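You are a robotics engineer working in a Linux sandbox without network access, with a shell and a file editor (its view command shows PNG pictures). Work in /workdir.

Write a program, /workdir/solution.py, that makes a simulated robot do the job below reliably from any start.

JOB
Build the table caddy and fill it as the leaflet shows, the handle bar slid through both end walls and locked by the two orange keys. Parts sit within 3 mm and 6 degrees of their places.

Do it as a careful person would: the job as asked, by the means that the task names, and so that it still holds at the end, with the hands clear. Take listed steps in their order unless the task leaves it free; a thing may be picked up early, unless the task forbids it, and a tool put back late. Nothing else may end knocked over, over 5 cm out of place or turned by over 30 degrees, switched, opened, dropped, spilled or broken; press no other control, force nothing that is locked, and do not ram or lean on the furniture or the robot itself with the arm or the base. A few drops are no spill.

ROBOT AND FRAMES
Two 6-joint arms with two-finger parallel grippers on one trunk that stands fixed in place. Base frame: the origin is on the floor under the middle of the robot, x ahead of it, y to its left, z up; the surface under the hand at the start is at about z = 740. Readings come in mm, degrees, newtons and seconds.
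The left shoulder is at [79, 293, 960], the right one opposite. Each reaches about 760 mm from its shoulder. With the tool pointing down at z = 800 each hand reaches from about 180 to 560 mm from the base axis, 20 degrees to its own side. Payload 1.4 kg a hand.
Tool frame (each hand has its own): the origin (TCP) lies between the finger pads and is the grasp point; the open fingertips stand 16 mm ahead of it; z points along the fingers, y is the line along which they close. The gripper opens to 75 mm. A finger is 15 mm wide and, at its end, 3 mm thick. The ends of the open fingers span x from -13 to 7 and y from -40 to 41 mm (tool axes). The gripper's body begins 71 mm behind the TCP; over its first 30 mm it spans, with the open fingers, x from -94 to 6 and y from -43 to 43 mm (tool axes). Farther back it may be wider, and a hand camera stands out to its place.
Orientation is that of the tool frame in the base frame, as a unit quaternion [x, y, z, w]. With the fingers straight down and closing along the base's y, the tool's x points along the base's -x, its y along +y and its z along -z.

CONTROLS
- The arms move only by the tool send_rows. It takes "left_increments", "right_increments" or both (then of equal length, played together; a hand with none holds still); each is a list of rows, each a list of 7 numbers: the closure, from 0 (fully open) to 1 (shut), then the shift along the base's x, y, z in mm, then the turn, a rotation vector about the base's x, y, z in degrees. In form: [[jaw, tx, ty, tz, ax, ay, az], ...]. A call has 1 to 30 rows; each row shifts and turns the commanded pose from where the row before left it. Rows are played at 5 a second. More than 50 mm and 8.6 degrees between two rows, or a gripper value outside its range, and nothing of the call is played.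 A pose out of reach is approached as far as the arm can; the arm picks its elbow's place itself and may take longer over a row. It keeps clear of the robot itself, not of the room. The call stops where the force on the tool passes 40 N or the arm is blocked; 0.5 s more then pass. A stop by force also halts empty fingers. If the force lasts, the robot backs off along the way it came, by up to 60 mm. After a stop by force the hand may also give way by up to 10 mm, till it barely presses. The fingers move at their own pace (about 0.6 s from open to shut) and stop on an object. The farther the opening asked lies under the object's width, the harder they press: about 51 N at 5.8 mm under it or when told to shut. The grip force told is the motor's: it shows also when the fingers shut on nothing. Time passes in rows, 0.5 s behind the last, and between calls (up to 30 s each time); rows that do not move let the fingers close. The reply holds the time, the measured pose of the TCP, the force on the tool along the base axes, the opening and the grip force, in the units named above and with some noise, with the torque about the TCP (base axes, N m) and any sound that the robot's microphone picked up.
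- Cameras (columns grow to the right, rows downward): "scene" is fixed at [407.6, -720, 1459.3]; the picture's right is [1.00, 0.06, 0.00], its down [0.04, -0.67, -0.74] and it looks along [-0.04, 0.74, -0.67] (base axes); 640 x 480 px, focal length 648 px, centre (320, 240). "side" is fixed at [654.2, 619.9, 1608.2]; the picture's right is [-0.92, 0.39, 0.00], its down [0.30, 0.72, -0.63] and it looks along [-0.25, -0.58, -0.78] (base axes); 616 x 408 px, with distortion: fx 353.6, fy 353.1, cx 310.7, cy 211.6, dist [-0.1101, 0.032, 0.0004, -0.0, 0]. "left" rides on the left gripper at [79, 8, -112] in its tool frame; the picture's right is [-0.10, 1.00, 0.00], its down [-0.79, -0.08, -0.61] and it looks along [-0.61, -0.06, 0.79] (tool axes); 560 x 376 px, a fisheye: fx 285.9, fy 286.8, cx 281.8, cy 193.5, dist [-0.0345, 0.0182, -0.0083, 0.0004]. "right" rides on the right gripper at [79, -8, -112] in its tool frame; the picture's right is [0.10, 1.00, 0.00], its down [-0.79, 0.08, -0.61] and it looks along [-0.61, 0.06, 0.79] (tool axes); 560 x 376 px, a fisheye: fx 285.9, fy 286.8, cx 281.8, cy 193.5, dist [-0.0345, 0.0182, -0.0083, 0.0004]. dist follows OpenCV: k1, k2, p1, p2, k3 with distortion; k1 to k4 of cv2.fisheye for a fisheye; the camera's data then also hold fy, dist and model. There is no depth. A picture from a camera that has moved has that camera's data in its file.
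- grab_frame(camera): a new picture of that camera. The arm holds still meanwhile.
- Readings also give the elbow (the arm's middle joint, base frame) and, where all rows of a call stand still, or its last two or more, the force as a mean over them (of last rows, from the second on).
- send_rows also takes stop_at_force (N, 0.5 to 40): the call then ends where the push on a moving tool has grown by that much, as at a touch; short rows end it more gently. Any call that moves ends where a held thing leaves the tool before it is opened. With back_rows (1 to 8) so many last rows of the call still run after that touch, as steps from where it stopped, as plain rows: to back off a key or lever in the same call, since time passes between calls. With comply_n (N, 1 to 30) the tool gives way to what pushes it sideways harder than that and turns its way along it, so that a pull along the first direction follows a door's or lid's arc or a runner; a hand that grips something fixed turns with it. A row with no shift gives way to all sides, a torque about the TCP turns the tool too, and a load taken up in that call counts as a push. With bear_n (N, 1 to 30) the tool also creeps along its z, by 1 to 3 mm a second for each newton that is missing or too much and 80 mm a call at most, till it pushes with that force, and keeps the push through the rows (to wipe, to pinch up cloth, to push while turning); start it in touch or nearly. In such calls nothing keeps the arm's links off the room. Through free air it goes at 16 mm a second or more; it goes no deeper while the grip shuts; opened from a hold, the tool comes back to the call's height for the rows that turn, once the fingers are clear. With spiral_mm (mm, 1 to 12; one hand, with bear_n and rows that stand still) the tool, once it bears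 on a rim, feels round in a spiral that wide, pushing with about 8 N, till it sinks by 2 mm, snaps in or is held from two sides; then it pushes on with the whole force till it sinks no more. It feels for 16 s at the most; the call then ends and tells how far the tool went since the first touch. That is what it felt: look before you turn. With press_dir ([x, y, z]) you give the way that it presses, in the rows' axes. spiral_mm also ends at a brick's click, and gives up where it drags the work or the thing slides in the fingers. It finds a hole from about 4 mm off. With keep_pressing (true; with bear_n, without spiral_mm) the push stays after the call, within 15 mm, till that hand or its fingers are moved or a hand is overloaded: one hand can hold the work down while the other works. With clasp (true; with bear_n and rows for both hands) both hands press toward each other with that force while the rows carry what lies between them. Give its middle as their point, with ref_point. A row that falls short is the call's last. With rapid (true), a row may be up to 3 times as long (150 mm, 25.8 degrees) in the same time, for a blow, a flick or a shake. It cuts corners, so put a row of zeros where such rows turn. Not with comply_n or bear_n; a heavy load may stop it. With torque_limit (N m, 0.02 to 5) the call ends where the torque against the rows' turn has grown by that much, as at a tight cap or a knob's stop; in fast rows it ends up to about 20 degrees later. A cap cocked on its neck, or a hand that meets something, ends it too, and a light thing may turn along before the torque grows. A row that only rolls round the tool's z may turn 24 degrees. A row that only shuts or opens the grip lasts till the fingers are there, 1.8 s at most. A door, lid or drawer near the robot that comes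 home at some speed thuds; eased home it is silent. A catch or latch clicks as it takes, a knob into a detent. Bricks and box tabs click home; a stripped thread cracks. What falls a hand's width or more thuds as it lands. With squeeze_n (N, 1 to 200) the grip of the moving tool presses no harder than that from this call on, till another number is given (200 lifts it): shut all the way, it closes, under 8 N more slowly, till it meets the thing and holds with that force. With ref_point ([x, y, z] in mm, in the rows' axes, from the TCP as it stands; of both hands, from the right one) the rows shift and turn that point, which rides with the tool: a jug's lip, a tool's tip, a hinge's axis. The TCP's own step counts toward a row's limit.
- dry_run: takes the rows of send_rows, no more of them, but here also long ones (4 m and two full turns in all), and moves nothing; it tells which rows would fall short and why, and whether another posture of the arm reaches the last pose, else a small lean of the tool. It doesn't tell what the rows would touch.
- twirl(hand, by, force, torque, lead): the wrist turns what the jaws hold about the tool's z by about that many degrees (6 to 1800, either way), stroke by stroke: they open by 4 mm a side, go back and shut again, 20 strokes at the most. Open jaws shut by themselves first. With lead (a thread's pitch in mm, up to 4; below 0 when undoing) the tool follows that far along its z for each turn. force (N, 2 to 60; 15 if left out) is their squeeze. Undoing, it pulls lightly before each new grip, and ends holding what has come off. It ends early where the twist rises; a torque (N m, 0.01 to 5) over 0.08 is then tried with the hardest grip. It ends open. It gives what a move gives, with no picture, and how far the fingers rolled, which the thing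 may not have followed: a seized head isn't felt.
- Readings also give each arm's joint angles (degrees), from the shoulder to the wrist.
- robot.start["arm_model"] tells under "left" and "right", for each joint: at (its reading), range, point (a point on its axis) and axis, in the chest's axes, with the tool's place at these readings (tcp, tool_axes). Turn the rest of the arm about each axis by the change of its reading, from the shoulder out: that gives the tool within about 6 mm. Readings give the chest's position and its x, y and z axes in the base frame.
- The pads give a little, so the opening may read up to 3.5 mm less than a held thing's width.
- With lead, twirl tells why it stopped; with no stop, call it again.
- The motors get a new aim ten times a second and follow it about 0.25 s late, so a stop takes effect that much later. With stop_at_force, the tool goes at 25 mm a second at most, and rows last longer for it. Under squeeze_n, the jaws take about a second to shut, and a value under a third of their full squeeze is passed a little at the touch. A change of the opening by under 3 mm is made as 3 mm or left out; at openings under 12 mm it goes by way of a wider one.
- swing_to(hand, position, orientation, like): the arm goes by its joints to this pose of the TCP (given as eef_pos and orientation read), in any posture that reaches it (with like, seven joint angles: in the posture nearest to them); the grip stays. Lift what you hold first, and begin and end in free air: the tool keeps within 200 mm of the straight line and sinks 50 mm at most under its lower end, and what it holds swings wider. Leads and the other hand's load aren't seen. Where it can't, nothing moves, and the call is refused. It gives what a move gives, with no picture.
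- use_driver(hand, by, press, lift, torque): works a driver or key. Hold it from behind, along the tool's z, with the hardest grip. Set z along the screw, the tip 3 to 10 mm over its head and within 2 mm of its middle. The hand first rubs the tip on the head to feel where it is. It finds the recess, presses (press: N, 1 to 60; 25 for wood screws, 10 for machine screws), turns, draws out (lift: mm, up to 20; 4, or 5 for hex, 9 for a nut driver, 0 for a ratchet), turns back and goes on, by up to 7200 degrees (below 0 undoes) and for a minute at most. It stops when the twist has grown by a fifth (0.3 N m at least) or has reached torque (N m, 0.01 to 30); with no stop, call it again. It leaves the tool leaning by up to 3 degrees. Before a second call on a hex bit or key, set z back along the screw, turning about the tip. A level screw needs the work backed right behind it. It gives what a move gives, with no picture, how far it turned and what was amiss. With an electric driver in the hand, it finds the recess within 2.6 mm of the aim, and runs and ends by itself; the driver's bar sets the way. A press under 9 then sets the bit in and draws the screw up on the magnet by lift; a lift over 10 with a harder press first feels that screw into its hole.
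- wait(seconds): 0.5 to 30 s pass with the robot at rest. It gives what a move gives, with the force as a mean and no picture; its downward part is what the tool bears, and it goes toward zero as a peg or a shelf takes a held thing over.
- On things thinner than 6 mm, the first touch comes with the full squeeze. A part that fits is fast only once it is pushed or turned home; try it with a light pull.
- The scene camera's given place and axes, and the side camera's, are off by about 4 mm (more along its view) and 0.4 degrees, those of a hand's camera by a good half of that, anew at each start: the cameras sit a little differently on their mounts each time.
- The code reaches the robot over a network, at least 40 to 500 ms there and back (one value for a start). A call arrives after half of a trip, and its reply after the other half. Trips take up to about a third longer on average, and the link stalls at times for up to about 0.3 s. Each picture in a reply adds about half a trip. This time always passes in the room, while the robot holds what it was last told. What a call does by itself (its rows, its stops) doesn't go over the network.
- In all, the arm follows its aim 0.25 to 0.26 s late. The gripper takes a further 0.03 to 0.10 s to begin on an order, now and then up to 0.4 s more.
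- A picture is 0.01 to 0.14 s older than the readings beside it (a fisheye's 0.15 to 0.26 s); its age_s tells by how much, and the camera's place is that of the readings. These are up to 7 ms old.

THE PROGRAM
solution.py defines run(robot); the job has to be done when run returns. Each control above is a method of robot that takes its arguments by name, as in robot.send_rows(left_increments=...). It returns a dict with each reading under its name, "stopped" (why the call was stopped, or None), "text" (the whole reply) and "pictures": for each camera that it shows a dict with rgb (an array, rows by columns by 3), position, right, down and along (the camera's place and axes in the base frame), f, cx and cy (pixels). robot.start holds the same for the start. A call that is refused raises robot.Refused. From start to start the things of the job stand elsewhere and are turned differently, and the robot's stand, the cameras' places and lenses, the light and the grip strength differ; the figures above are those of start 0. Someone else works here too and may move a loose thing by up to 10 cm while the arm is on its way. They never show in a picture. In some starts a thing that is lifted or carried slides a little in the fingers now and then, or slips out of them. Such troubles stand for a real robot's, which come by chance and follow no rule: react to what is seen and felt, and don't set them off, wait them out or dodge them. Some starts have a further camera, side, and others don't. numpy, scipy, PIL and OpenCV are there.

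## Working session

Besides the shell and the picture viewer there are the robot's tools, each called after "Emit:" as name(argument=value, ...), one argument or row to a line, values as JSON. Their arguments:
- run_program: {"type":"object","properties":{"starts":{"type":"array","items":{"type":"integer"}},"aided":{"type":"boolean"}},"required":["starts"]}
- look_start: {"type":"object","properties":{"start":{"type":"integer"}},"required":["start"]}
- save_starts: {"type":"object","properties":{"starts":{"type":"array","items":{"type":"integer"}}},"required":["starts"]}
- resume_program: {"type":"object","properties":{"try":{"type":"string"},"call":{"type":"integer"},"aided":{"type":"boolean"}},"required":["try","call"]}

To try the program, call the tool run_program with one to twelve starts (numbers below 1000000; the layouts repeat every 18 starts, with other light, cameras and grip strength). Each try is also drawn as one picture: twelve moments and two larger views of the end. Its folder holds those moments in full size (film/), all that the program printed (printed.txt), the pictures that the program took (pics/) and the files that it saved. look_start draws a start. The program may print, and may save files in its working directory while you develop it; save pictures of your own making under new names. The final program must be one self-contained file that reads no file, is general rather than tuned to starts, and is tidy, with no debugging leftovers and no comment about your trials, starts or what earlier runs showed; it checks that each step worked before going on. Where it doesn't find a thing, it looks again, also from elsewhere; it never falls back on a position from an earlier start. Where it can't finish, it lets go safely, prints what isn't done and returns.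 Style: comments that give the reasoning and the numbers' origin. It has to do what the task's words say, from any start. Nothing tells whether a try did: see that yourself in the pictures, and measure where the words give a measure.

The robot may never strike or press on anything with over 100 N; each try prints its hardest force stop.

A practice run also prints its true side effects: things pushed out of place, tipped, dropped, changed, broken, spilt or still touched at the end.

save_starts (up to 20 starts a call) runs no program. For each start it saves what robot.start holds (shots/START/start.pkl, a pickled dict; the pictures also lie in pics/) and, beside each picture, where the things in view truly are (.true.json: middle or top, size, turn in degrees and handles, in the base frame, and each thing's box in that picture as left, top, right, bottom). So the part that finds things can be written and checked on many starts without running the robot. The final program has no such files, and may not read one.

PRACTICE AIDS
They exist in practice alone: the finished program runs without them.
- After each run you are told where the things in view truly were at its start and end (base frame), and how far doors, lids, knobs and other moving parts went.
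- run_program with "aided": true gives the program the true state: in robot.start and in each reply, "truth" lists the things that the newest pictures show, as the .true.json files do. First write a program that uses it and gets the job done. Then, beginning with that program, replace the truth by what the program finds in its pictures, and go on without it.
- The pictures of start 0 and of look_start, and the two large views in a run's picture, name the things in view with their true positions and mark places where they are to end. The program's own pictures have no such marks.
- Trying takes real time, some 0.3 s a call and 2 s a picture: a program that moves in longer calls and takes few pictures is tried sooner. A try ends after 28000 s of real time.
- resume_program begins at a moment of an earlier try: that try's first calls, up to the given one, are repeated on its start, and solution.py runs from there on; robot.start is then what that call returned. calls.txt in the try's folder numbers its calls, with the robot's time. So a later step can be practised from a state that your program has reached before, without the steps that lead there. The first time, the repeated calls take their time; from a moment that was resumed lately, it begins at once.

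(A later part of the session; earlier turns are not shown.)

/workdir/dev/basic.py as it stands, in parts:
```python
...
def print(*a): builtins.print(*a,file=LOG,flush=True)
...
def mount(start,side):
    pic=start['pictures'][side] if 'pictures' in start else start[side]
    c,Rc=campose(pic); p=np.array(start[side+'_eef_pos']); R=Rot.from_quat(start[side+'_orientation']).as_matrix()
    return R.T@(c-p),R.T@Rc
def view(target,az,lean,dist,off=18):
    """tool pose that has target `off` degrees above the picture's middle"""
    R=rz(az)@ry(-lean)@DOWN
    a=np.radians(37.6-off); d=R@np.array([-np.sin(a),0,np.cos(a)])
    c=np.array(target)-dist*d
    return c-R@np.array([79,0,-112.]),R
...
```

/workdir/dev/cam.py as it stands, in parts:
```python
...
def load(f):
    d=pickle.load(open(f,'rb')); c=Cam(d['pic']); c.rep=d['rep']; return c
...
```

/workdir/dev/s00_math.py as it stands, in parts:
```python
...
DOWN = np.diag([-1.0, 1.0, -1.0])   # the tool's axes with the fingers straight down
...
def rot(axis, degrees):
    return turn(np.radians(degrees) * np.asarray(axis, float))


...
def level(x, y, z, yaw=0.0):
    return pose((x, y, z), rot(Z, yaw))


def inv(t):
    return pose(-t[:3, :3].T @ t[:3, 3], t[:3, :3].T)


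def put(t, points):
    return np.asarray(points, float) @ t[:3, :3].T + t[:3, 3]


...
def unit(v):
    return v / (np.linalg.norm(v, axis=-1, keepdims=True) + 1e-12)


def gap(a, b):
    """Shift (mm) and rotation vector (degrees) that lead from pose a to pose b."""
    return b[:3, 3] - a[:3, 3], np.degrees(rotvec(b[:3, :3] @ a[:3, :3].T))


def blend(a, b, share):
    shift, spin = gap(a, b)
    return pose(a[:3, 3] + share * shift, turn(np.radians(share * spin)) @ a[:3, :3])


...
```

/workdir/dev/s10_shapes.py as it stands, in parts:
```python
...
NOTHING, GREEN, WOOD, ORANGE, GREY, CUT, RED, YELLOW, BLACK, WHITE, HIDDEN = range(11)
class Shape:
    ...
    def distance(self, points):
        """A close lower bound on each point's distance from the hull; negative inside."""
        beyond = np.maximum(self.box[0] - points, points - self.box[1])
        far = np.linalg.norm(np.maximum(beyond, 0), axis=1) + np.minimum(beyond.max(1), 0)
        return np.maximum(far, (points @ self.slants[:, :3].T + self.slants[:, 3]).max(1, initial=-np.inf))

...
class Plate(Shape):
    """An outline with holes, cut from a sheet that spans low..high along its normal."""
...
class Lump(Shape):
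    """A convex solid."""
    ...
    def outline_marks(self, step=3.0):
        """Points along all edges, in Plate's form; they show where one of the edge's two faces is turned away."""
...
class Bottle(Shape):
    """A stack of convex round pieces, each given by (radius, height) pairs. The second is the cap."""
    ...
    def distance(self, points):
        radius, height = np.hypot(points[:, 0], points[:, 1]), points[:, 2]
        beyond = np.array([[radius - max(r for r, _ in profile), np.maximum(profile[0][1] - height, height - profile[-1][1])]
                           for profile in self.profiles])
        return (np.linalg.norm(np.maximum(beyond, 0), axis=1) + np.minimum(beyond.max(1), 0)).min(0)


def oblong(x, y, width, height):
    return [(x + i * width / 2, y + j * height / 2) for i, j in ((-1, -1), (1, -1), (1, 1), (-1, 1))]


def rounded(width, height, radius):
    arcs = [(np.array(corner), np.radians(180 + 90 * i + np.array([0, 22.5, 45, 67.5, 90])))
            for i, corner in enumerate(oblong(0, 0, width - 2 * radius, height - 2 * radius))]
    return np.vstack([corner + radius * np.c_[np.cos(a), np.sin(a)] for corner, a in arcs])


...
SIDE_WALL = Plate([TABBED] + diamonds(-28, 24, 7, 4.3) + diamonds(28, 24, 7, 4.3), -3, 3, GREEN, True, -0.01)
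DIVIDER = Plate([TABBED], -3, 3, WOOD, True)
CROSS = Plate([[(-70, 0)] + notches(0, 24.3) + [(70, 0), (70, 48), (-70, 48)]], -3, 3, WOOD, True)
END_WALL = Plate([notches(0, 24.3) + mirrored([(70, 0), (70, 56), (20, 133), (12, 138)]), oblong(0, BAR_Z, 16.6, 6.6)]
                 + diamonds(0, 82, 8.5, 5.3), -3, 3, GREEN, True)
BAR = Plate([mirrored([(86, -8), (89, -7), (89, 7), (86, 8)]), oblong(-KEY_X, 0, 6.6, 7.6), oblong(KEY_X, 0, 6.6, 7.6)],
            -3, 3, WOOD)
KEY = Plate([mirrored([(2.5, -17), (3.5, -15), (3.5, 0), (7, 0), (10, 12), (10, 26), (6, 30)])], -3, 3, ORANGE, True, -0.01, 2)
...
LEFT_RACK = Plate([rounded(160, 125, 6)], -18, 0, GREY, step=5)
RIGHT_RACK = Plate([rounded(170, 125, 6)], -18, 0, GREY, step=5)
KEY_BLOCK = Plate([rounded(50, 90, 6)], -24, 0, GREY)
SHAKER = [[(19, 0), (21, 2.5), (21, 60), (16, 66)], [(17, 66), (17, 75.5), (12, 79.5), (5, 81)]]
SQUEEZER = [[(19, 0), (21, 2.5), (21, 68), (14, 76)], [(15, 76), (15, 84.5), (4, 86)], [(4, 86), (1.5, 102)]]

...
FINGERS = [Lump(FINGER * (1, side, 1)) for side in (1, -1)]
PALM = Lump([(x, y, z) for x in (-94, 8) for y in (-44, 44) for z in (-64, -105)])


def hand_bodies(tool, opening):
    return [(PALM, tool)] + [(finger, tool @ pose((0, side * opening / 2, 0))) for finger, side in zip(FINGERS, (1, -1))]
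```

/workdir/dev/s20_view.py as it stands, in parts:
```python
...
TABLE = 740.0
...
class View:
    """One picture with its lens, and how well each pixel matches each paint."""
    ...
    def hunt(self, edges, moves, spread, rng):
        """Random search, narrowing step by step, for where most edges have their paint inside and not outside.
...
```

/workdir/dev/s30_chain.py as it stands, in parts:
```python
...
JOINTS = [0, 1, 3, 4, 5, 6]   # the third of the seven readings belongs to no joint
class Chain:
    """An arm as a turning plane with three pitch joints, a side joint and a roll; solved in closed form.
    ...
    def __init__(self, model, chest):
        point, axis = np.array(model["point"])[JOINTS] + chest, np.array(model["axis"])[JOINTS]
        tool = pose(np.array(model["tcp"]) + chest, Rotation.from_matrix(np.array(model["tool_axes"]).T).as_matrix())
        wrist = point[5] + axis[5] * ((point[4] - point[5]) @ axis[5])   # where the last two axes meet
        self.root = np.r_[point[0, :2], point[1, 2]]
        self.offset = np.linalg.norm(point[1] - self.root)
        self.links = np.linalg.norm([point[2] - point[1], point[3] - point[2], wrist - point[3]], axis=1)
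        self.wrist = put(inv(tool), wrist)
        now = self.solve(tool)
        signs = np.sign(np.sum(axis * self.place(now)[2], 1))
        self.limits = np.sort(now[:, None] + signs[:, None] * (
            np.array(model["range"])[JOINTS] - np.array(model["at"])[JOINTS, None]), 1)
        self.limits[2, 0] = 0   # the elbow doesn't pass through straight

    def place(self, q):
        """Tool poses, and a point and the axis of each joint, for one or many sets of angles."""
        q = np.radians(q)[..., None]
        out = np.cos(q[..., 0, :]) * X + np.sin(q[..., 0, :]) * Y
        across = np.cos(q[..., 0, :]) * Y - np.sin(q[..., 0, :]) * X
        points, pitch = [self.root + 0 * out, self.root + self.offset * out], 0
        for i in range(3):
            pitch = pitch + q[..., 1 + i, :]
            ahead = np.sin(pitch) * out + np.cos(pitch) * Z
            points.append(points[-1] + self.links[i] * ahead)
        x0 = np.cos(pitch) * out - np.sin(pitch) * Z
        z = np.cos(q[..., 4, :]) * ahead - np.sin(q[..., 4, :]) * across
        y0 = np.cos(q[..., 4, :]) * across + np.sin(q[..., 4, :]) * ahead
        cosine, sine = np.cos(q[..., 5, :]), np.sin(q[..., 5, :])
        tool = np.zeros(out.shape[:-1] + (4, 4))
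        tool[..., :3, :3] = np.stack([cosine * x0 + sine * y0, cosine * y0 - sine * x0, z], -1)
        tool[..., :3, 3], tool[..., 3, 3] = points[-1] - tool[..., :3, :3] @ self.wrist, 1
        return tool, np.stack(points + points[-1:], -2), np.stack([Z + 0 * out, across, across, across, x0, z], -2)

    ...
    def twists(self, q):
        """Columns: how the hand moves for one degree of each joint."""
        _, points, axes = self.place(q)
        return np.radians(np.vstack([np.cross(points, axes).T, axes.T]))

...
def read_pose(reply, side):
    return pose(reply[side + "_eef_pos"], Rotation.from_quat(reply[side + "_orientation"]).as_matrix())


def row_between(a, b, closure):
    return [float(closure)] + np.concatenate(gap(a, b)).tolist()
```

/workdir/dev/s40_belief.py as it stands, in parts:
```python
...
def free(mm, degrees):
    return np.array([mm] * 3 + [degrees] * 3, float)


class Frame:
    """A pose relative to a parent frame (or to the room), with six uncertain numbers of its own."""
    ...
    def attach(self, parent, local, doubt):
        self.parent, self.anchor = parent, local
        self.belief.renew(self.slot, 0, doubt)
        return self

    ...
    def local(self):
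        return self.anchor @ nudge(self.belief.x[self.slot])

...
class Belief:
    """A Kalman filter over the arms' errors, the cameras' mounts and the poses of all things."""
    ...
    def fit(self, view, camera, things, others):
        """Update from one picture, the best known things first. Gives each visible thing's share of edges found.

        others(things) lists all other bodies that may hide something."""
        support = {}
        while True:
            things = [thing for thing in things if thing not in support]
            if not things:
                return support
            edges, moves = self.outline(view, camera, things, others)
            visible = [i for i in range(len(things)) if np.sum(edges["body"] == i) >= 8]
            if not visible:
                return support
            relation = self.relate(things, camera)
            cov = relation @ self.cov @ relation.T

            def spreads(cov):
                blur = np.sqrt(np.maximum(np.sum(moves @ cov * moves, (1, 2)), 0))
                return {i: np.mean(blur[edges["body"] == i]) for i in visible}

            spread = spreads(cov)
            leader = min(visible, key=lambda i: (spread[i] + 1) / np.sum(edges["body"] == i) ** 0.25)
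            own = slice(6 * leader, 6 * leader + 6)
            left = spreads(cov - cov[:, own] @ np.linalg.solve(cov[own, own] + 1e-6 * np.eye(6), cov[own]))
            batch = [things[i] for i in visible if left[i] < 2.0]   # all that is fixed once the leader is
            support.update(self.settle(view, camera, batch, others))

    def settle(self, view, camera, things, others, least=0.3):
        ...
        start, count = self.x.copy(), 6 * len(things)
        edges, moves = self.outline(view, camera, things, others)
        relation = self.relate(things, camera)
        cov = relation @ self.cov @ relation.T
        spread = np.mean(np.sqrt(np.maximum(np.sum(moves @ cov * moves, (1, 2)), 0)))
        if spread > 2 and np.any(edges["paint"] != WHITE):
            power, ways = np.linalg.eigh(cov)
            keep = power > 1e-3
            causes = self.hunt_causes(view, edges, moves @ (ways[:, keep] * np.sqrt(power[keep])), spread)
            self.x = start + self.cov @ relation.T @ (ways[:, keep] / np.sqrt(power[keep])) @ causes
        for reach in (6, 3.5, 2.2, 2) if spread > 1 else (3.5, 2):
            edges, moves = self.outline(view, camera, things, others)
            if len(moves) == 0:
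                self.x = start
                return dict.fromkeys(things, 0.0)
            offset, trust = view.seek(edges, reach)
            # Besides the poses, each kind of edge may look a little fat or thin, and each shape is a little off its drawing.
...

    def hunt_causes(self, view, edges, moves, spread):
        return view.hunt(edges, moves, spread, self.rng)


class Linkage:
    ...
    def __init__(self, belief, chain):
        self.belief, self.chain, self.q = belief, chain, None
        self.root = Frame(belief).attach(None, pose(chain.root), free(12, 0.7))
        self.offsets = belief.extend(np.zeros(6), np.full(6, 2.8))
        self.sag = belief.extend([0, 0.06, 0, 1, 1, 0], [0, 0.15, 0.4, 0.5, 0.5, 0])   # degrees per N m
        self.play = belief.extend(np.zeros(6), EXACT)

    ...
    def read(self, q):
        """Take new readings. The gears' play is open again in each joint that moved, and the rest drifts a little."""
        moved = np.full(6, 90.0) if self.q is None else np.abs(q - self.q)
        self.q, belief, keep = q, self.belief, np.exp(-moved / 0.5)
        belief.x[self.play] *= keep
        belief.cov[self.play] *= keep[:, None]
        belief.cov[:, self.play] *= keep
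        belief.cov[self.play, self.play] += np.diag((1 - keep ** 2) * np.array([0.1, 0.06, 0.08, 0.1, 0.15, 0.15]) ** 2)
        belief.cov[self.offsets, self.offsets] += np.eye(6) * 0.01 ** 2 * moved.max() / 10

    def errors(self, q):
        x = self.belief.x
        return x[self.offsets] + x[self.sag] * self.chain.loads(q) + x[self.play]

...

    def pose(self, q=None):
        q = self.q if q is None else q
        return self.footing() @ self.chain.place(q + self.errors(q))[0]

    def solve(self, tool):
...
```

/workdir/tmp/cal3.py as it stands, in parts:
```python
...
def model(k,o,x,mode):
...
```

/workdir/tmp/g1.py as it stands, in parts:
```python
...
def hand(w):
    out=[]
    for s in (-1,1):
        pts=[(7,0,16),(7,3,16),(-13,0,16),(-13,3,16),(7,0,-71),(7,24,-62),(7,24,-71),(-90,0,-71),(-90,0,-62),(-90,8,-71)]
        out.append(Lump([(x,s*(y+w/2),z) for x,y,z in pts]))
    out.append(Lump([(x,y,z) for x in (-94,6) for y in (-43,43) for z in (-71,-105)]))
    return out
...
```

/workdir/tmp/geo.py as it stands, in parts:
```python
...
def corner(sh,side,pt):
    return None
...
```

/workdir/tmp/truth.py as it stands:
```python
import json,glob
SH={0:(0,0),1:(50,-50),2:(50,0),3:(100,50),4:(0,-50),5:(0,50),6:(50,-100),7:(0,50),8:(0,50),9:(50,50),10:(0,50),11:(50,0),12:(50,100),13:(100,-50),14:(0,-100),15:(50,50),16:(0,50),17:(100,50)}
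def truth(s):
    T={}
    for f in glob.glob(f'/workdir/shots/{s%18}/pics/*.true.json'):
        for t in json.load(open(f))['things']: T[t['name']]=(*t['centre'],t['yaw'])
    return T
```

View /workdir/tmp/a.png

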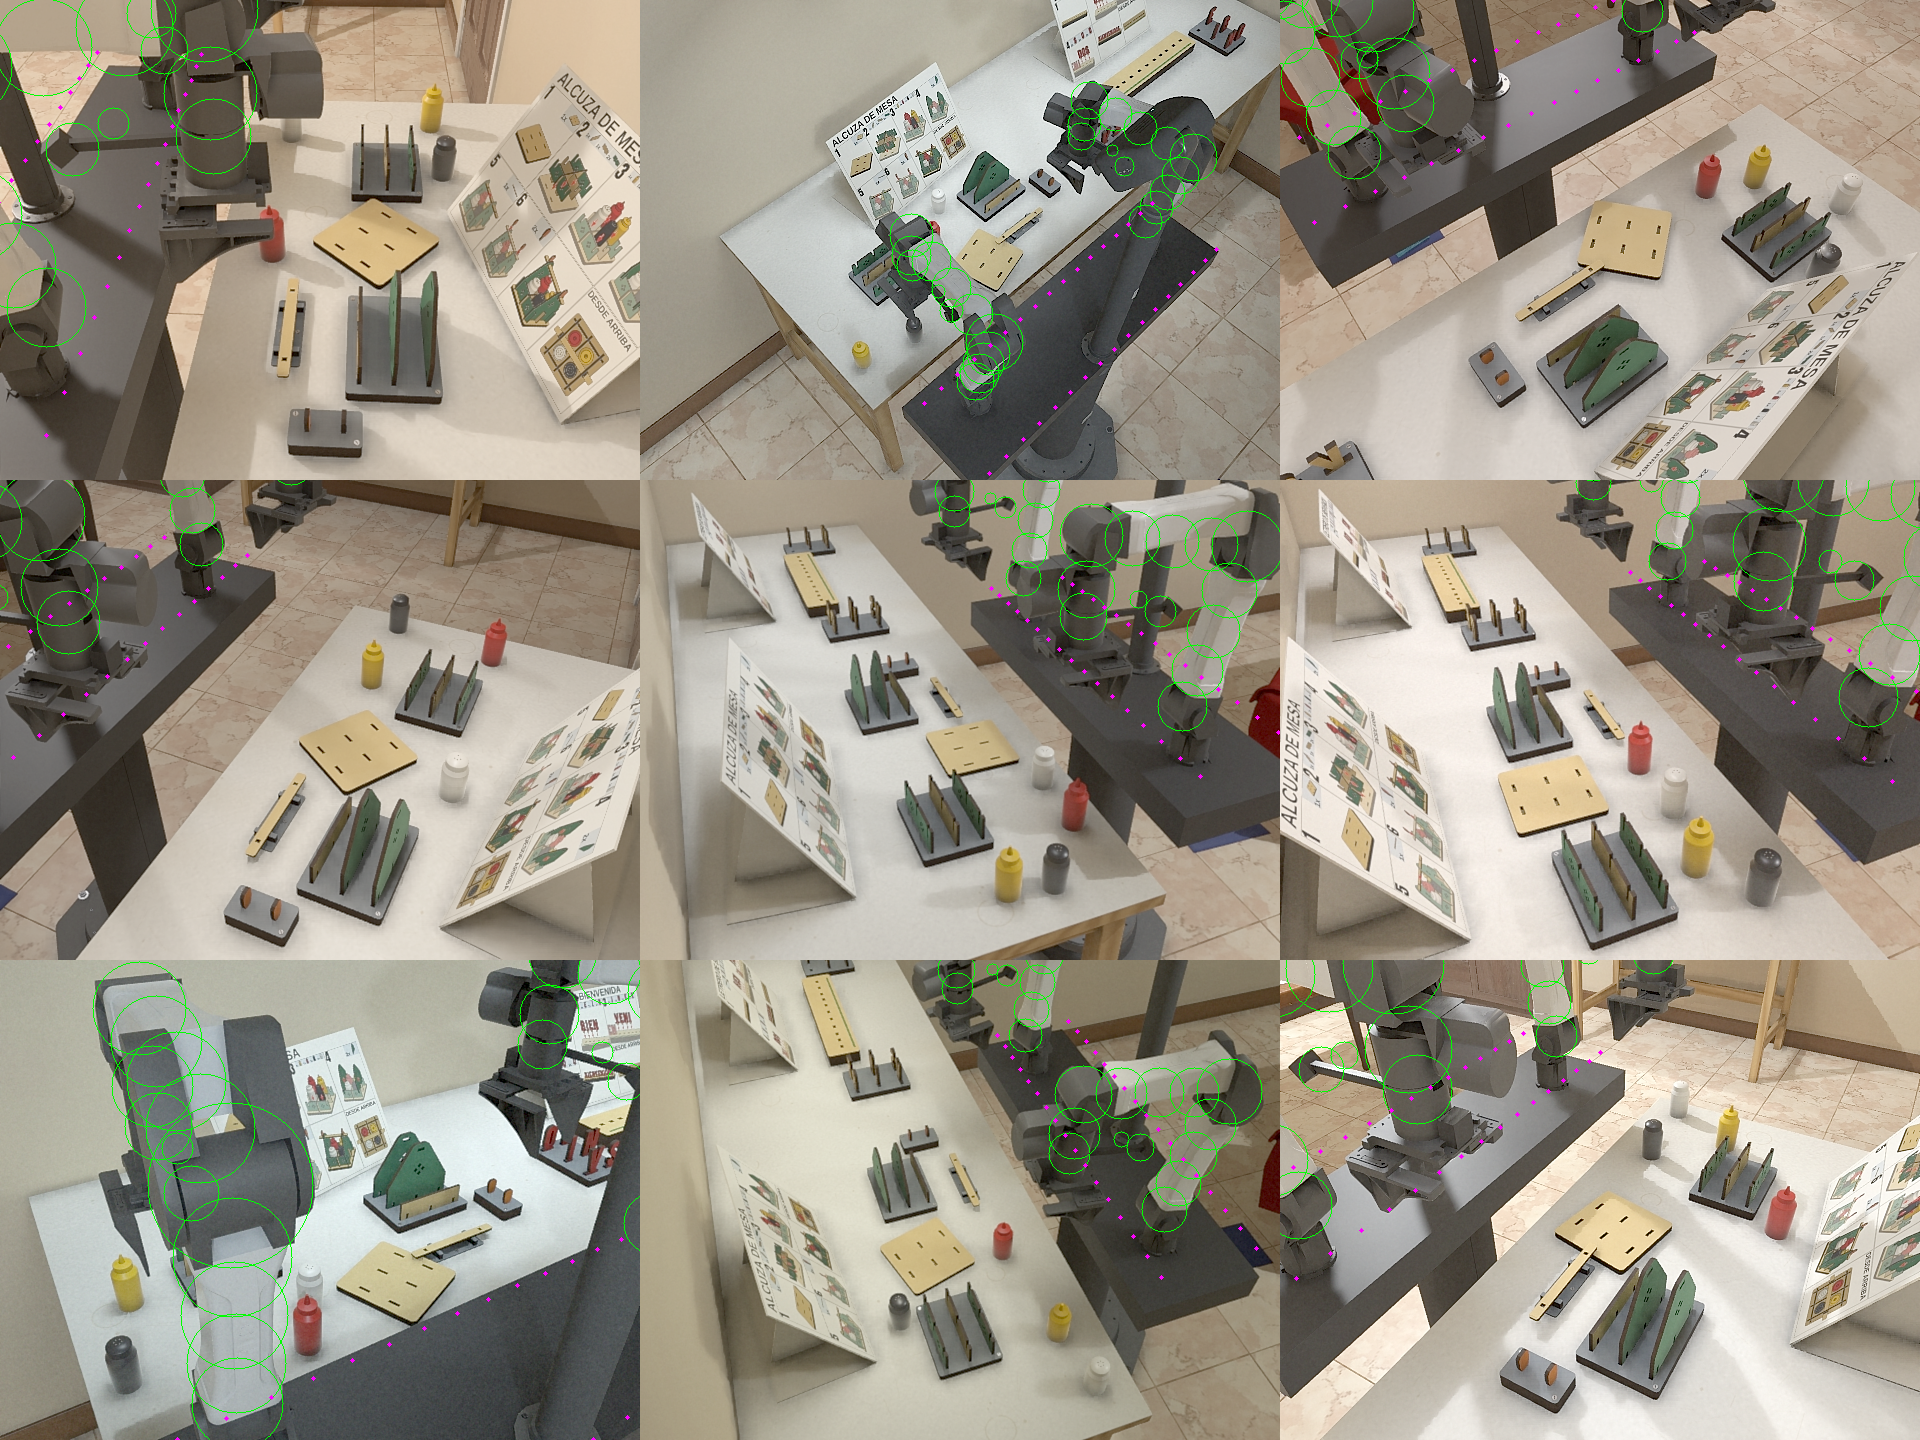

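```bash
cd /workdir; export OMP_NUM_THREADS=1
python - <<'E'
p='/workdir/dev/s10_shapes.py'; s=open(p).read()
s=s.replace('''KEY_BLOCK = Plate([rounded(50, 90, 6)], -24, 0, GREY)
''','''KEY_BLOCK = Plate([rounded(50, 90, 6)], -24, 0, GREY)
CRADLE = Lump([(x, y, z) for x in (-54, 54) for y in (-19, 19) for z in (-18, -6)])   # under the bar
''')
a=s.index('def hand_bodies')
s=s[:a]+'''WRIST = Lump([(x, y, z) for x in (-78, -10) for y in (-34, 34) for z in (-105, -210)])
TIP = np.array([(5.5, 0, 15.5), (-5, 0, 15.5), (5.5, 3.1, 15.5), (-5, 3.1, 15.5), (-18.9, 0, 0), (-28, 0, -14), (7, 0, -14), (7, 7.1, -14)])


def fingertip(side):
    """The exact end of a finger. Its own camera sees it, which tells how that camera sits."""
    tip = Lump(TIP * (1, side, 1), BLACK)
    tip.marks = tip.outline_marks(1.5)
    tip.marks = tip.marks[tip.marks[:, 2] > -12]
    return tip


def hand_bodies(tool, opening):
    return [(PALM, tool), (WRIST, tool)] + [(finger, tool @ pose((0, side * opening / 2, 0))) for finger, side in zip(FINGERS, (1, -1))]


# The same as balls (x, y, z, radius), to plan moves with.
FINGER_BALLS = np.array([(3.5, 1.5, 13.5, 2), (-3.5, 1.5, 13.5, 2), (3.5, 2, 6, 3), (-3.5, 2, 6, 3), (-10, 2, 6, 2.5), (3, 3, -3, 4),
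                         (-7, 3, -3, 4), (-17, 2, -3, 3), (2, 4, -15, 6), (-11, 3, -15, 5), (-25, 2, -15, 4), (0, 7, -30, 9),
                         (-17, 4, -30, 6), (-34, 2, -30, 5), (-2, 12, -50, 13), (-28, 4, -48, 8), (-52, 3, -48, 6), (-68, 4, -60, 8),
                         (-86, 4, -65, 8)])
BODY_BALLS = np.array([(x, y, -84, 18) for x in (-82, -57, -32, -6) for y in (-32, 0, 32)]
                      + [(-44, 0, -120, 37), (88, 0, -120, 22), (55, 0, -126, 13), (20, 0, -132, 13)], float)


def hand_balls(opening):
    finger = FINGER_BALLS + (0, opening / 2, 0, 0)
    return np.vstack([finger, finger * (1, -1, 1, 1), BODY_BALLS])


def skin(shape, step=16.0):
    """Small balls all over a carried part."""
    if isinstance(shape, Bottle):
        return np.array([(x, y, z, 10) for x, y in oblong(0, 0, 16, 16) for z in (9, 28, 47, 64)])
    loop = shape.loops[0][ConvexHull(shape.loops[0]).vertices]
    rim = np.vstack([np.linspace(a, b, int(np.ceil(np.linalg.norm(b - a) / step)), endpoint=False)
                     for a, b in zip(loop, np.roll(loop, -1, 0))])
    rim = np.vstack([rim, (rim[::2] + rim.mean(0)) / 2])
    half = (shape.high - shape.low) / 2
    rim = rim - half * unit(rim - rim.mean(0))
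    return np.c_[put(shape.axes, np.c_[rim, np.full(len(rim), shape.low + half)]), np.full(len(rim), half)]
'''
s=s.replace("for z in (-64, -105)])\n\n\nWRIST","for z in (-64, -105)])\nWRIST")
open(p,'w').write(s)
p='/workdir/dev/s30_chain.py'; s=open(p).read()
s=s.replace('''        now = self.solve(tool)
        signs = np.sign(np.sum(axis * self.place(now)[2], 1))
        self.limits = np.sort(now[:, None] + signs[:, None] * (
            np.array(model["range"])[JOINTS] - np.array(model["at"])[JOINTS, None]), 1)
        self.limits[2, 0] = 0   # the elbow doesn't pass through straight
''','''        now = self.solve(tool)
        self.signs = np.sign(np.sum(axis * self.place(now)[2], 1))
        self.zero = now - self.signs * np.array(model["at"])[JOINTS]
        self.limits = np.sort(self.zero[:, None] + self.signs[:, None] * np.array(model["range"])[JOINTS], 1)
        self.limits[2, 0] = 6   # the elbow is to stay short of straight

    def read(self, tool, angles):
        """The angles that best fit both the pose reading (good to 0.1 mm and 0.1 degrees) and the joints' readings."""
        direct = self.zero + self.signs * np.array(angles)[JOINTS]
        now = self.place(direct)[0]
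        slopes = np.linalg.solve(twists(pose(now[:3, 3])), self.twists(direct))
        return direct + np.linalg.solve(slopes.T @ slopes + 1.5 * np.eye(6), slopes.T @ np.concatenate(gap(now, tool)))

    def margin(self, q):
        """Degrees that each joint has left to its nearer limit."""
        return np.minimum(q - self.limits[:, 0], self.limits[:, 1] - q)
''')
open(p,'w').write(s)
p='/workdir/dev/s40_belief.py'; s=open(p).read()
s=s.replace('''    def pose(self, q=None):
        q = self.q if q is None else q
        return self.footing() @ self.chain.place(q + self.errors(q))[0]
''','''    def place(self, q):
        """As Chain.place, but as things truly are at these readings."""
        footing = self.footing()
        tool, points, axes = self.chain.place(q + self.errors(q))
        return footing @ tool, put(footing, points), axes @ footing[:3, :3].T

    def pose(self):
        if self.memo is None or not np.array_equal(self.memo[0], self.belief.x):
            self.memo = self.belief.x.copy(), self.place(self.q)[0]
        return self.memo[1]
''')
s=s.replace("self.belief, self.chain, self.q = belief, chain, None","self.belief, self.chain, self.q, self.memo = belief, chain, None, None")
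s=s.replace("        self.q, belief, keep = q, self.belief, np.exp(-moved / 0.5)","        self.q, self.memo, belief, keep = q, None, self.belief, np.exp(-moved / 0.5)")
s=s.replace("self.hunt_causes(view, edges, moves @ (ways[:, keep] * np.sqrt(power[keep])), spread)","view.hunt(edges, moves @ (ways[:, keep] * np.sqrt(power[keep])), spread, self.rng)")
s=s.replace('''    def hunt_causes(self, view, edges, moves, spread):
        return view.hunt(edges, moves, spread, self.rng)

''','')
s=s.replace('''        return support


class Linkage''','''        return support


class Linkage''')
open(p,'w').write(s)
E
cat > dev/s50_hand.py <<'E'
from s40_belief import *

# ---------------------------------------------------------------- moving an arm

WIDE = 75.0   # the gripper's full opening
# Friction holds each joint still until its aim is about this many degrees ahead.
STICTION = np.array([0.18, 0.33, 0.38, 0.5, 0.55, 0.55])


class Trouble(Exception):
    """A step can't go on as planned."""


class Hand:
    """One arm with its gripper and camera. Poses are true ones; q are angles as the robot reads them."""

    def __init__(self, robot, belief, side):
        start = robot.start
        self.robot, self.side = robot, side
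        self.chain = Chain(start["arm_model"][side], start["chest position"])
        self.arm, self.tool = Linkage(belief, self.chain), Frame(belief)
        self.aim, self.closure, self.load = read_pose(start, side), 0.0, None
        self.camera = Frame(belief).attach(self.tool, inv(self.aim) @ View(start["pictures"][side]).told, free(2.5, 0.3))
        self.tips = [Frame(belief, "fingertip", fingertip(sign)) for sign in (1, -1)]
        self.read(start)

    def read(self, reply):
        self.q = self.chain.read(read_pose(reply, self.side), reply[self.side + "_joint angles"])
        self.opening = reply[self.side + "_gripper_width"]
        self.arm.read(self.q)
        self.tool.attach(self.arm, np.eye(4), free(0.12, 0.06))   # the readings' noise

    def pose(self):
        return self.tool.pose()

    def solve(self, tools):
        return self.arm.solve(np.asarray(tools) @ inv(self.tool.local()))

    def reaches(self, tools, spare=0.5):
        return bool(np.all(self.chain.margin(self.solve(tools)) > spare))

    def balls(self, q, extra):
        """Centres and radii of balls that cover the arm: `extra` (in tool axes) first, then eleven for the links."""
        tool, joint, axis = self.arm.place(np.atleast_2d(q))
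        fixed = np.einsum("nij,bj->nbi", tool[:, :3, :3], extra[:, :3]) + tool[:, None, :3, 3]
        upper, fore = joint[:, 2] - joint[:, 1], joint[:, 3] - joint[:, 2]
        back = unit(np.cross(fore, axis[:, 2]))   # the forearm's housing lies to this side of its axis
        links = [(joint[:, 4], 42), (joint[:, 4] - 52 * axis[:, 4], 44), (joint[:, 3], 44)]
        links += [(joint[:, 2] + share * fore + 50 * (1 - share) * back, 42) for share in (0.75, 0.5, 0.25)]
        links += [(joint[:, 2] + 20 * back, 66)] + [(joint[:, 1] + share * upper, 40) for share in (0.75, 0.5, 0.25, 0)]
        return np.concatenate([fixed, np.stack([at for at, _ in links], 1)], 1), np.r_[extra[:, 3], [r for _, r in links]]

    def send(self, aims, **options):
        """Play commanded poses, one a row. True if all of them ran."""
        for first in range(0, len(aims), 30):
            chunk = [self.aim] + list(aims[first:first + 30])
            rows = [row_between(a, b, self.closure) for a, b in zip(chunk, chunk[1:])]
            reply = self.robot.send_rows(**{self.side + "_increments": rows}, **options)
            self.read(reply)
            self.aim = chunk[-1]
            if reply["stopped"] or any("out of reach" in key for key in reply):
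                self.aim = read_pose(reply, self.side)   # the robot goes on from where it got to
                return False
        return True

    def follow(self, path, rest=2, pressed=False, **options):
        """Go through these angles, one set a row, each joint's aim leading by its friction."""
        lead = self.chain.solve(self.aim) - self.q
        way, aims = np.clip(lead / STICTION, -1, 1), []
        # What the aim leads by beyond friction stands for a load's weight, unless the tool is pressed against something.
        borne = 0 if pressed else lead - way * STICTION
        for before, q in zip([self.q] + list(path), path):
            way = np.clip(way + (q - before) / 0.08, -1, 1)
            aims.append(q + way * STICTION + borne)
        aims = self.chain.place(np.array(aims + aims[-1:] * rest))[0]
        poses = [self.aim]
        for aim in aims:   # no row may be longer than 50 mm or 8.6 degrees
            last, (shift, spin) = poses[-1], gap(poses[-1], aim)
            count = int(max(np.linalg.norm(shift) / 48, np.linalg.norm(spin) / 8.3)) + 1
            poses += [blend(last, aim, (i + 1) / count) for i in range(count)]
        return self.send(poses[1:], **options)

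    def trace(self, tools, **options):
        path = self.solve(tools)
        if np.any(self.chain.margin(path) < [0, 0, -5, 0, 0, 0]):
            raise Trouble(f"the {self.side} hand can't reach")
        return self.follow(path, **options)

    def glide(self, goal, pace=8.0, **options):
        """A straight line at `pace` mm a row, slower at its end."""
        now = self.pose()
        shift, spin = gap(now, goal)
        count = int(max(np.linalg.norm(shift) / pace, np.linalg.norm(spin) / (pace / 3)) * 1.3) + 1
        shares = np.sin(np.pi / 2 * np.arange(1, count + 1) / count)
        return self.trace([blend(now, goal, share) for share in shares], **options)

    def arrive(self, goal, within=0.7, pace=8.0):
        """Go straight to a pose in free air and correct what friction left over."""
        for _ in range(3):
            shift, spin = gap(self.pose(), goal)
            if np.linalg.norm(shift) < within and np.linalg.norm(spin) < 0.5 * within:
                return
            if not self.glide(goal, pace):
                raise Trouble(f"the {self.side} hand ran into something")

    def travel(self, corners):
        """Follow straight lines in joint space, slowing down at each corner."""
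        path = []
        for a, b in zip([self.q] + corners, corners):
            tools = self.chain.place(np.linspace(a, b, 9))[0]
            steps = np.array([[np.linalg.norm(part) for part in gap(p, n)] for p, n in zip(tools, tools[1:])])
            rows = max(8 * np.max(steps / (32, 7)), np.abs(b - a).max() / 7)   # 160 mm and 35 degrees a second
            speed = np.minimum(1, (np.minimum(np.arange(int(rows) + 3), np.arange(int(rows) + 3)[::-1]) + 1) / 3)
            path += list(a + (b - a) * (np.cumsum(speed) / speed.sum())[:, None])
        if not self.follow(path):
            raise Trouble(f"the {self.side} hand was stopped on its way")

    def relax(self):
        """Stop pushing: aim at where the arm is."""
        self.send([self.chain.place(self.q)[0]] * 2)

    def open(self, width):
        self.closure = 1 - width / WIDE
        self.send([self.aim] * 2)

    def shut(self, force=200):
        self.closure = 1.0
        self.send([self.aim] * 4, squeeze_n=force)
E
cat > dev/s60_plan.py <<'E'
from s50_hand import *
from scipy.sparse.csgraph import dijkstra

# ---------------------------------------------------------------- planning

# The robot's own beam and mast, with some room to spare.
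STAND = [(Lump([(x, y, z) for x in xs for y in ys for z in zs]), np.eye(4))
         for xs, ys, zs in (((-100, 150), (-420, 420), (0, 905)), ((-45, 45), (-45, 45), (0, 1700)))]
# The leaflet stands behind the work and leans back by 36 degrees.
BACKDROP = Lump([(x, y, z) for x, z in ((0, 0), (200, 275), (200, 0)) for y in (-700, 900)])


def room_around(centres, radii, bodies, far=60.0):
    """The least gap (at most `far`) between the balls of each pose and the bodies or the table."""
    points, radius = centres.reshape(-1, 3), np.broadcast_to(radii, centres.shape[:2]).ravel()
    gaps = np.minimum(points[:, 2] - TABLE - radius, far)
    low, high = points - (radius + far)[:, None], points + (radius + far)[:, None]
    for shape, place in bodies:
        frame = place @ shape.axes
        corners = put(frame, shape.corners)
        near = np.flatnonzero(low[:, 2] < corners[:, 2].max())
        near = near[np.all((low[near, :2] < corners.max(0)[:2]) & (high[near, :2] > corners.min(0)[:2]), 1)]
        gaps[near] = np.minimum(gaps[near], shape.distance(put(inv(frame), points[near])) - radius[near])
    return gaps.reshape(centres.shape[:2]).min(1)


def tool_room(tools, balls, bodies):
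    tools = np.reshape(tools, (-1, 4, 4))
    return room_around(np.einsum("nij,bj->nbi", tools[:, :3, :3], balls[:, :3]) + tools[:, None, :3, 3], balls[:, 3], bodies)


def between(centres, radii, others, their_radii):
    """The least gap between two sets of balls, pose by pose."""
    squares = np.sum(centres ** 2, -1)[..., None] + np.sum(others ** 2, -1)[..., None, :] - 2 * centres @ np.swapaxes(others, -1, -2)
    return (np.sqrt(np.maximum(squares, 0)) - radii[:, None] - their_radii).min((-2, -1))


def arm_room(hand, q, balls, bodies, partner=None):
    """The least gap between an arm and the bodies, itself and its partner's balls."""
    centres, radii = hand.balls(q, balls)
    gaps = np.minimum(room_around(centres, radii, bodies + STAND), room_self(centres, radii))
    if partner is not None:   # the robot keeps its arms apart by itself, which would spoil a planned move
        gaps = np.minimum(gaps, between(centres, radii, *partner) - 15)
    return gaps


def room_self(centres, radii):
    big = np.flatnonzero(radii[:-11] > 7)
    return 10 + between(centres[:, big], radii[big], centres[:, -8:], radii[-8:])


def strain(hand, q):
    """Grows as joints near their limits; infinite past them."""
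    margin = hand.chain.margin(q)
    return np.where(margin.min(-1) > 2.5, np.sum(np.exp(-np.maximum(margin, 0) / [8, 8, 14, 6, 12, 8]), -1), np.inf)


def shortest(nodes, lengths, passable):
    """The nodes on the shortest way from the first to the second, testing only the legs that are asked for."""
    lengths, tested = lengths + 1.0, set()
    for _ in range(150):
        far, before = dijkstra(np.where(np.isfinite(lengths), lengths, 0), indices=0, return_predecessors=True)
        if not np.isfinite(far[1]):
            break
        way = [1]
        while way[0]:
            way.insert(0, before[way[0]])
        for leg in zip(way, way[1:]):
            if leg not in tested and not passable(*leg):
                lengths[leg] = lengths[leg[::-1]] = np.inf
                break
            tested.add(leg)
        else:
            return [nodes[i] for i in way[1:]]
    return None


def plan_way(hand, start, goal, balls, bodies, partner, rng, upright=None):
    """Corners of a free way in joint space. upright: a direction (tool axes) that has to keep pointing up."""
    def room(q):
        gaps = arm_room(hand, q, balls, bodies, partner)
        return gaps if upright is None else np.where(hand.arm.place(q)[0][:, 2, :3] @ upright > 0.85, gaps, -99)

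    ends = np.array([start, goal])
    end_tools, end_room = hand.arm.place(ends)[0], room(ends)

    def free_of_all(q, wanted):
        # near the two ends the way can be no freer than they are
        away = np.linalg.norm(hand.arm.place(q)[0][:, None, :3, 3] - end_tools[:, :3, 3], axis=2)
        return room(q) > np.minimum(wanted, (end_room - 2 + 0.25 * away).min(1))

    for wanted, count in ((22, 0), (22, 160), (12, 400)):
        shares, reach = np.clip(rng.uniform(-0.6, 1.6, count), 0, 1), rng.uniform(0.15, 1, (count, 1))
        lifted = hand.arm.place(start + shares[:, None] * (goal - start))[0]
        inward = unit((hand.chain.root - lifted[:, :3, 3]) * (1, 1, 0))
        lifted[:, :3, 3] += reach * (rng.uniform(40, 190, (count, 1)) * Z + rng.uniform(-20, 130, (count, 1)) * inward + rng.normal(0, 30, (count, 3)))
        swung = start + shares[:, None] * (goal - start) + reach * rng.normal([0, -18, 8, 0, 0, 0], [14, 12, 12, 12, 10, 10], (count, 6))
        nodes = np.vstack([hand.arm.solve(lifted), swung])
        nodes = nodes[hand.chain.margin(nodes).min(1) > 3]
        nodes = np.vstack([ends, nodes[free_of_all(nodes, wanted + 4)]]) if len(nodes) else ends
        places = hand.arm.place(nodes)[0][:, :3, 3]
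        lengths = np.linalg.norm(places[:, None] - places, axis=2) + 3 * np.linalg.norm(nodes[:, None] - nodes, axis=2)
        crowded = np.r_[0, 0, 60 - np.minimum(room(nodes[2:]), 60)] if len(nodes) > 2 else np.zeros(2)

        def passable(i, j):
            return free_of_all(np.linspace(nodes[i], nodes[j], int(lengths[i, j] / 18) + 3), wanted).all()

        way = shortest(nodes, lengths + 40 + crowded + crowded[:, None], passable)
        if way:
            return way
    return None


class Part(Frame):
    """A thing to be moved, with the ways to hold it."""

    def __init__(self, belief, name, shape, width, spots, standoff, lift, entry, force=200):
        """width: where it is held; spots: (x, z, cost) for the pads; standoff: how far back the fingers are clear of it;
        lift: how far up it is clear of its rack; entry: how far above its seat it first touches; force: the squeeze."""
        super().__init__(belief, name, shape)
        self.width, self.standoff, self.lift, self.entry, self.force = width, standoff, lift, entry, force
        self.round, self.skin, self.seated = isinstance(shape, Bottle), skin(shape), False
        self.opening = width + (24 if self.round else 16)
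        self.turns = np.array([level(0, 0, 0, yaw) for yaw in range(0, 360, 15 if self.round else 180)])
        pad = pose((0, 0, -10))   # the pads' middle is 10 mm ahead of the TCP
        leans = range(-45, 46, 9) if self.round else range(-72, 73, 8)
        self.grips = np.array([pose((x, 0, z), rot(Y, lean) @ DOWN) @ pad for x, z, _ in spots for lean in leans])
        self.grip_costs = np.array([cost + (lean / 55) ** 2 for _, _, cost in spots for lean in leans])
        # A sheet out of reach is taken with the hand leaning out of its plane; it straightens as it leaves the rack.
        self.tilts = [0] if self.round or width > 6 else [0, 4, -4, 7, -7, 10, -10, 13, -13, 16, -16]
        own = tool_room(pose((0, 0, 2 * TABLE)) @ self.grips, BODY_BALLS, [(shape, pose((0, 0, 2 * TABLE)))])
        self.grips, self.grip_costs = self.grips[own > 2], self.grip_costs[own > 2]

    def balls(self, grip):
        """The hand with this part in it."""
        return np.vstack([hand_balls(self.width), np.c_[put(inv(grip), self.skin[:, :3]), self.skin[:, 3]]])


def tilted(degrees):
    return pose((0, 0, 10)) @ pose(r=rot(X, degrees)) @ pose((0, 0, -10))


def stations(part, tools, rise, release):
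    """For tool poses at the part: those poses, the ones with the fingers drawn back, and the lifted ones."""
    return np.stack([tools, tools @ pose((0, 0, -release)), pose(rise) @ tools], -3)


def station_costs(hand, part, tools, rise, bodies, opening, partner=None):
    """What it costs to hold the part with the tool at each of these poses, to come or go, and to lift it."""
    shape, poses = tools.shape[:-2], stations(part, tools.reshape(-1, 4, 4), rise, part.standoff)
    q = hand.arm.solve(poses)
    costs = strain(hand, q).max(1)
    fit = np.flatnonzero(np.isfinite(costs))
    if len(fit) and bodies is not None:
        middle = np.concatenate([q[fit], (q[fit, :1] + q[fit, 1:]) / 2], 1)
        gaps = arm_room(hand, middle.reshape(-1, 6), hand_balls(opening), bodies, partner).reshape(len(fit), -1).min(1)
        costs[fit] += np.where(gaps > 1.5, 2 * np.exp(-np.maximum(gaps, 0) / 5), np.inf)
    return costs.reshape(shape)


def pick_costs(hand, part, place, bodies):
    """For each of the part's grips: the least cost of taking it from `place`, and the tool's pose on the part for that."""
    costs, tools = np.full(len(part.grips), np.inf), part.grips.copy()
    for tilt in part.tilts:
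        todo = np.flatnonzero(costs > abs(tilt) / 2)
        if len(todo) == 0 or np.min(costs) < abs(tilt) / 2 - 2:
            break
        options = part.turns @ (part.grips[todo] @ tilted(tilt))[:, None]
        tried = station_costs(hand, part, place @ options, part.lift * Z, bodies, part.opening + abs(tilt) / 2) + abs(tilt) / 2
        better = tried.min(1) < costs[todo]
        costs[todo[better]], tools[todo[better]] = tried.min(1)[better], options[np.arange(len(todo)), tried.argmin(1)][better]
    return costs + part.grip_costs, tools
E
cat > tmp/pl.py <<'E'
import sys,pickle,time,glob; sys.path[:0]=['dev','tmp']
from s60_plan import *
from truth import *
np.set_printoptions(precision=1,suppress=True,linewidth=190)
class R: pass
def parts(b):
    P={}
    for n,sh in (('side0',SIDE_WALL),('div',DIVIDER),('side1',SIDE_WALL)): P[n]=Part(b,n,sh,6,[(0,21,0),(-12,26,.3),(12,26,.3)],42,22,9)
    P['cross']=Part(b,'cross',CROSS,6,[(x,34,abs(x)/60) for x in (-36,-29,-22,-15,15,22,29,36)],32,24,48)
    for n in ('end0','end1'): P[n]=Part(b,n,END_WALL,6,[(0,113,0),(-17,103,.2),(17,103,.2),(-32,82,.6),(32,82,.6),(-48,58,1.2),(48,58,1.2)],48,24,48)
    P['bar']=Part(b,'bar',BAR,16,[(-78,.5,0),(78,.5,0)],30,25,0)
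    for n in ('key0','key1'): P[n]=Part(b,n,KEY,6,[(0,20,0)],28,26,17)
    for n,pr,pa,w,z in [('salt',SHAKER,WHITE,34,72.5),('pepp',SHAKER,BLACK,34,72.5),('sauc',SQUEEZER,RED,30,82),('must',SQUEEZER,YELLOW,30,82)]: P[n]=Part(b,n,Bottle(pr,pa),w,[(0,z,0)],40,15,48,20)
    return P
if __name__=='__main__':
  for s in map(int,sys.argv[1:]):
    r=R(); r.start=pickle.load(open(f'shots/{s}/start.pkl','rb')); b=Belief(); H=[Hand(r,b,x) for x in ('left','right')]; P=parts(b); dx,dy=SH[s]; T=truth(s)
    l=lambda x,y,z: level(x+dx,y+dy,z,-90)
    place=dict(side0=l(425,250,758),div=l(470,250,758),side1=l(515,250,758),cross=l(425,-155,746))
    for n in T:
        if n[:4] in ('salt','pepp','sauc','must'): place[n[:4]]=level(*T[n][:2],740)
    place.update(end0=l(470,-155,746),end1=l(515,-155,746),bar=l(325,-130,758),key0=l(363,-295,764),key1=l(407,-295,764))
    fixed=[(LEFT_RACK,l(470,250,758)),(RIGHT_RACK,l(470,-155,758)),(KEY_BLOCK,l(385,-295,764)),(CRADLE,l(325,-130,758))]
    t0=time.time(); o=[]
    for n in list(place):
        p=place.pop(n); B=fixed+[(P[m].shape,place[m]) for m in place]+[(BACKDROP,pose((max(552+dx,p[0,3]+35),0,740)))]; best=[]
        for h in H:
            c,G=pick_costs(h,P[n],p,B); i=c.argmin(); best.append((c[i],h.side[0],np.degrees(np.arcsin(G[i][0,2])),np.degrees(np.arcsin(G[i][1,2]))*(not P[n].round),np.isfinite(c).sum(),np.degrees(np.arccos(-G[i][2,2]))))
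        m=min(best); o.append('%s %s%.1f l%d t%d n%d'%(n,m[1],m[0],round(m[5]),round(m[3]),m[4]))
    print(s,'%.1fs'%(time.time()-t0),'|'.join(o))
E
python tmp/pl.py 0 1 3 6 9 12 13 14 16 17
```

```text
0 0.6s side0 l0.1 l0 t0 n42|div l0.1 l0 t0 n42|side1 l0.2 l0 t0 n39|cross r1.1 l24 t0 n23|salt l0.1 l0 t0 n11|pepp l0.3 l18 t0 n11|sauc l0.1 l0 t0 n11|must l0.3 l18 t0 n10|end0 r0.2 l8 t0 n108|end1 r0.4 l16 t0 n111|bar r0.2 l0 t0 n20|key0 r0.1 l0 t0 n13|key1 r0.1 l0 t0 n14
1 0.5s side0 l0.1 l0 t0 n43|div l0.2 l8 t0 n43|side1 l0.4 l8 t0 n42|cross r1.1 l24 t0 n24|salt r0.5 l27 t0 n3|pepp l0.1 l0 t0 n11|sauc l0.3 l18 t0 n10|must l0.1 l0 t0 n11|end0 r0.4 l16 t0 n103|end1 r1.3 l24 t0 n91|bar r0.2 l0 t0 n21|key0 r0.1 l0 t0 n15|key1 r0.1 l0 t0 n15
3 0.4s side0 l0.2 l0 t0 n39|div l0.5 l0 t0 n32|side1 l4.4 l11 t7 n25|cross r1.2 l24 t0 n19|salt l0.8 l45 t0 n2|pepp l0.1 l0 t0 n11|sauc l0.6 l36 t0 n6|must l0.1 l0 t0 n11|end0 r1.0 l40 t0 n91|end1 r4.1 l56 t4 n58|bar r0.2 l0 t0 n20|key0 r0.1 l0 t0 n15|key1 r0.1 l0 t0 n15
6 0.5s side0 l0.1 l0 t0 n36|div l0.2 l8 t0 n24|side1 l0.4 l16 t0 n36|cross r1.1 l24 t0 n28|salt l0.1 l0 t0 n11|pepp l0.1 l0 t0 n11|sauc l0.1 l0 t0 n11|must l0.2 l9 t0 n11|end0 r0.4 l8 t0 n86|end1 r1.6 l16 t0 n68|bar r0.2 l0 t0 n21|key0 r0.1 l0 t0 n14|key1 r0.1 l0 t0 n14
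9 0.5s side0 l0.1 l0 t0 n39|div l0.2 l0 t0 n39|side1 l0.4 l0 t0 n33|cross r1.2 l24 t0 n19|salt l0.1 l0 t0 n11|pepp l0.1 l0 t0 n11|sauc l0.4 l27 t0 n7|must l0.1 l0 t0 n11|end0 r0.4 l16 t0 n109|end1 r0.9 l32 t0 n97|bar r0.2 l0 t0 n20|key0 r0.1 l0 t0 n15|key1 r0.1 l0 t0 n15
12 0.4s side0 l0.1 l0 t0 n36|div l0.2 l0 t0 n43|side1 l0.4 l8 t0 n41|cross r1.4 l24 t0 n19|salt l0.5 l27 t0 n5|pepp l0.1 l0 t0 n11|sauc l0.1 l0 t0 n11|must l0.1 l0 t0 n11|end0 r0.6 l32 t0 n105|end1 r0.9 l32 t0 n85|bar r0.2 l0 t0 n20|key0 r0.1 l0 t0 n15|key1 r0.1 l0 t0 n15
13 0.5s side0 l0.2 l8 t0 n24|div l0.5 l8 t0 n34|side1 l4.2 l17 t7 n42|cross r1.1 l24 t0 n19|salt r0.5 l27 t0 n6|pepp l0.1 l0 t0 n11|sauc l0.1 l0 t0 n11|must l0.2 l9 t0 n11|end0 r2.0 l24 t0 n85|end1 r5.2 l33 t7 n74|bar r0.2 l0 t0 n20|key0 r0.1 l0 t0 n15|key1 r0.1 l0 t0 n14
14 0.5s side0 l0.1 l0 t0 n41|div l0.1 l0 t0 n39|side1 l0.2 l8 t0 n29|cross r1.1 l24 t0 n31|salt r0.3 l18 t0 n9|pepp l0.1 l0 t0 n11|sauc l0.4 l27 t0 n9|must l0.2 l9 t0 n11|end0 r0.2 l0 t0 n91|end1 r0.4 l8 t0 n88|bar r0.2 l0 t0 n20|key0 r0.1 l0 t0 n15|key1 r0.1 l0 t0 n14
16 0.6s side0 l0.1 l0 t0 n38|div l0.1 l0 t0 n40|side1 l0.2 l0 t0 n38|cross r1.2 l24 t0 n19|salt r0.1 l0 t0 n11|pepp l0.2 l9 t0 n11|sauc l0.1 l0 t0 n11|must l0.2 l18 t0 n11|end0 r0.3 l16 t0 n110|end1 r0.4 l16 t0 n111|bar r0.2 l0 t0 n20|key0 r0.1 l0 t0 n15|key1 r0.1 l0 t0 n15
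17 0.4s side0 l0.2 l0 t0 n39|div l0.5 l0 t0 n32|side1 l4.4 l11 t7 n25|cross r1.2 l24 t0 n19|salt l0.6 l36 t0 n6|pepp l0.2 l18 t0 n11|sauc l0.1 l0 t0 n11|must l0.1 l0 t0 n11|end0 r1.0 l40 t0 n91|end1 r4.1 l56 t4 n58|bar r0.2 l0 t0 n20|key0 r0.1 l0 t0 n15|key1 r0.1 l0 t0 n15
```

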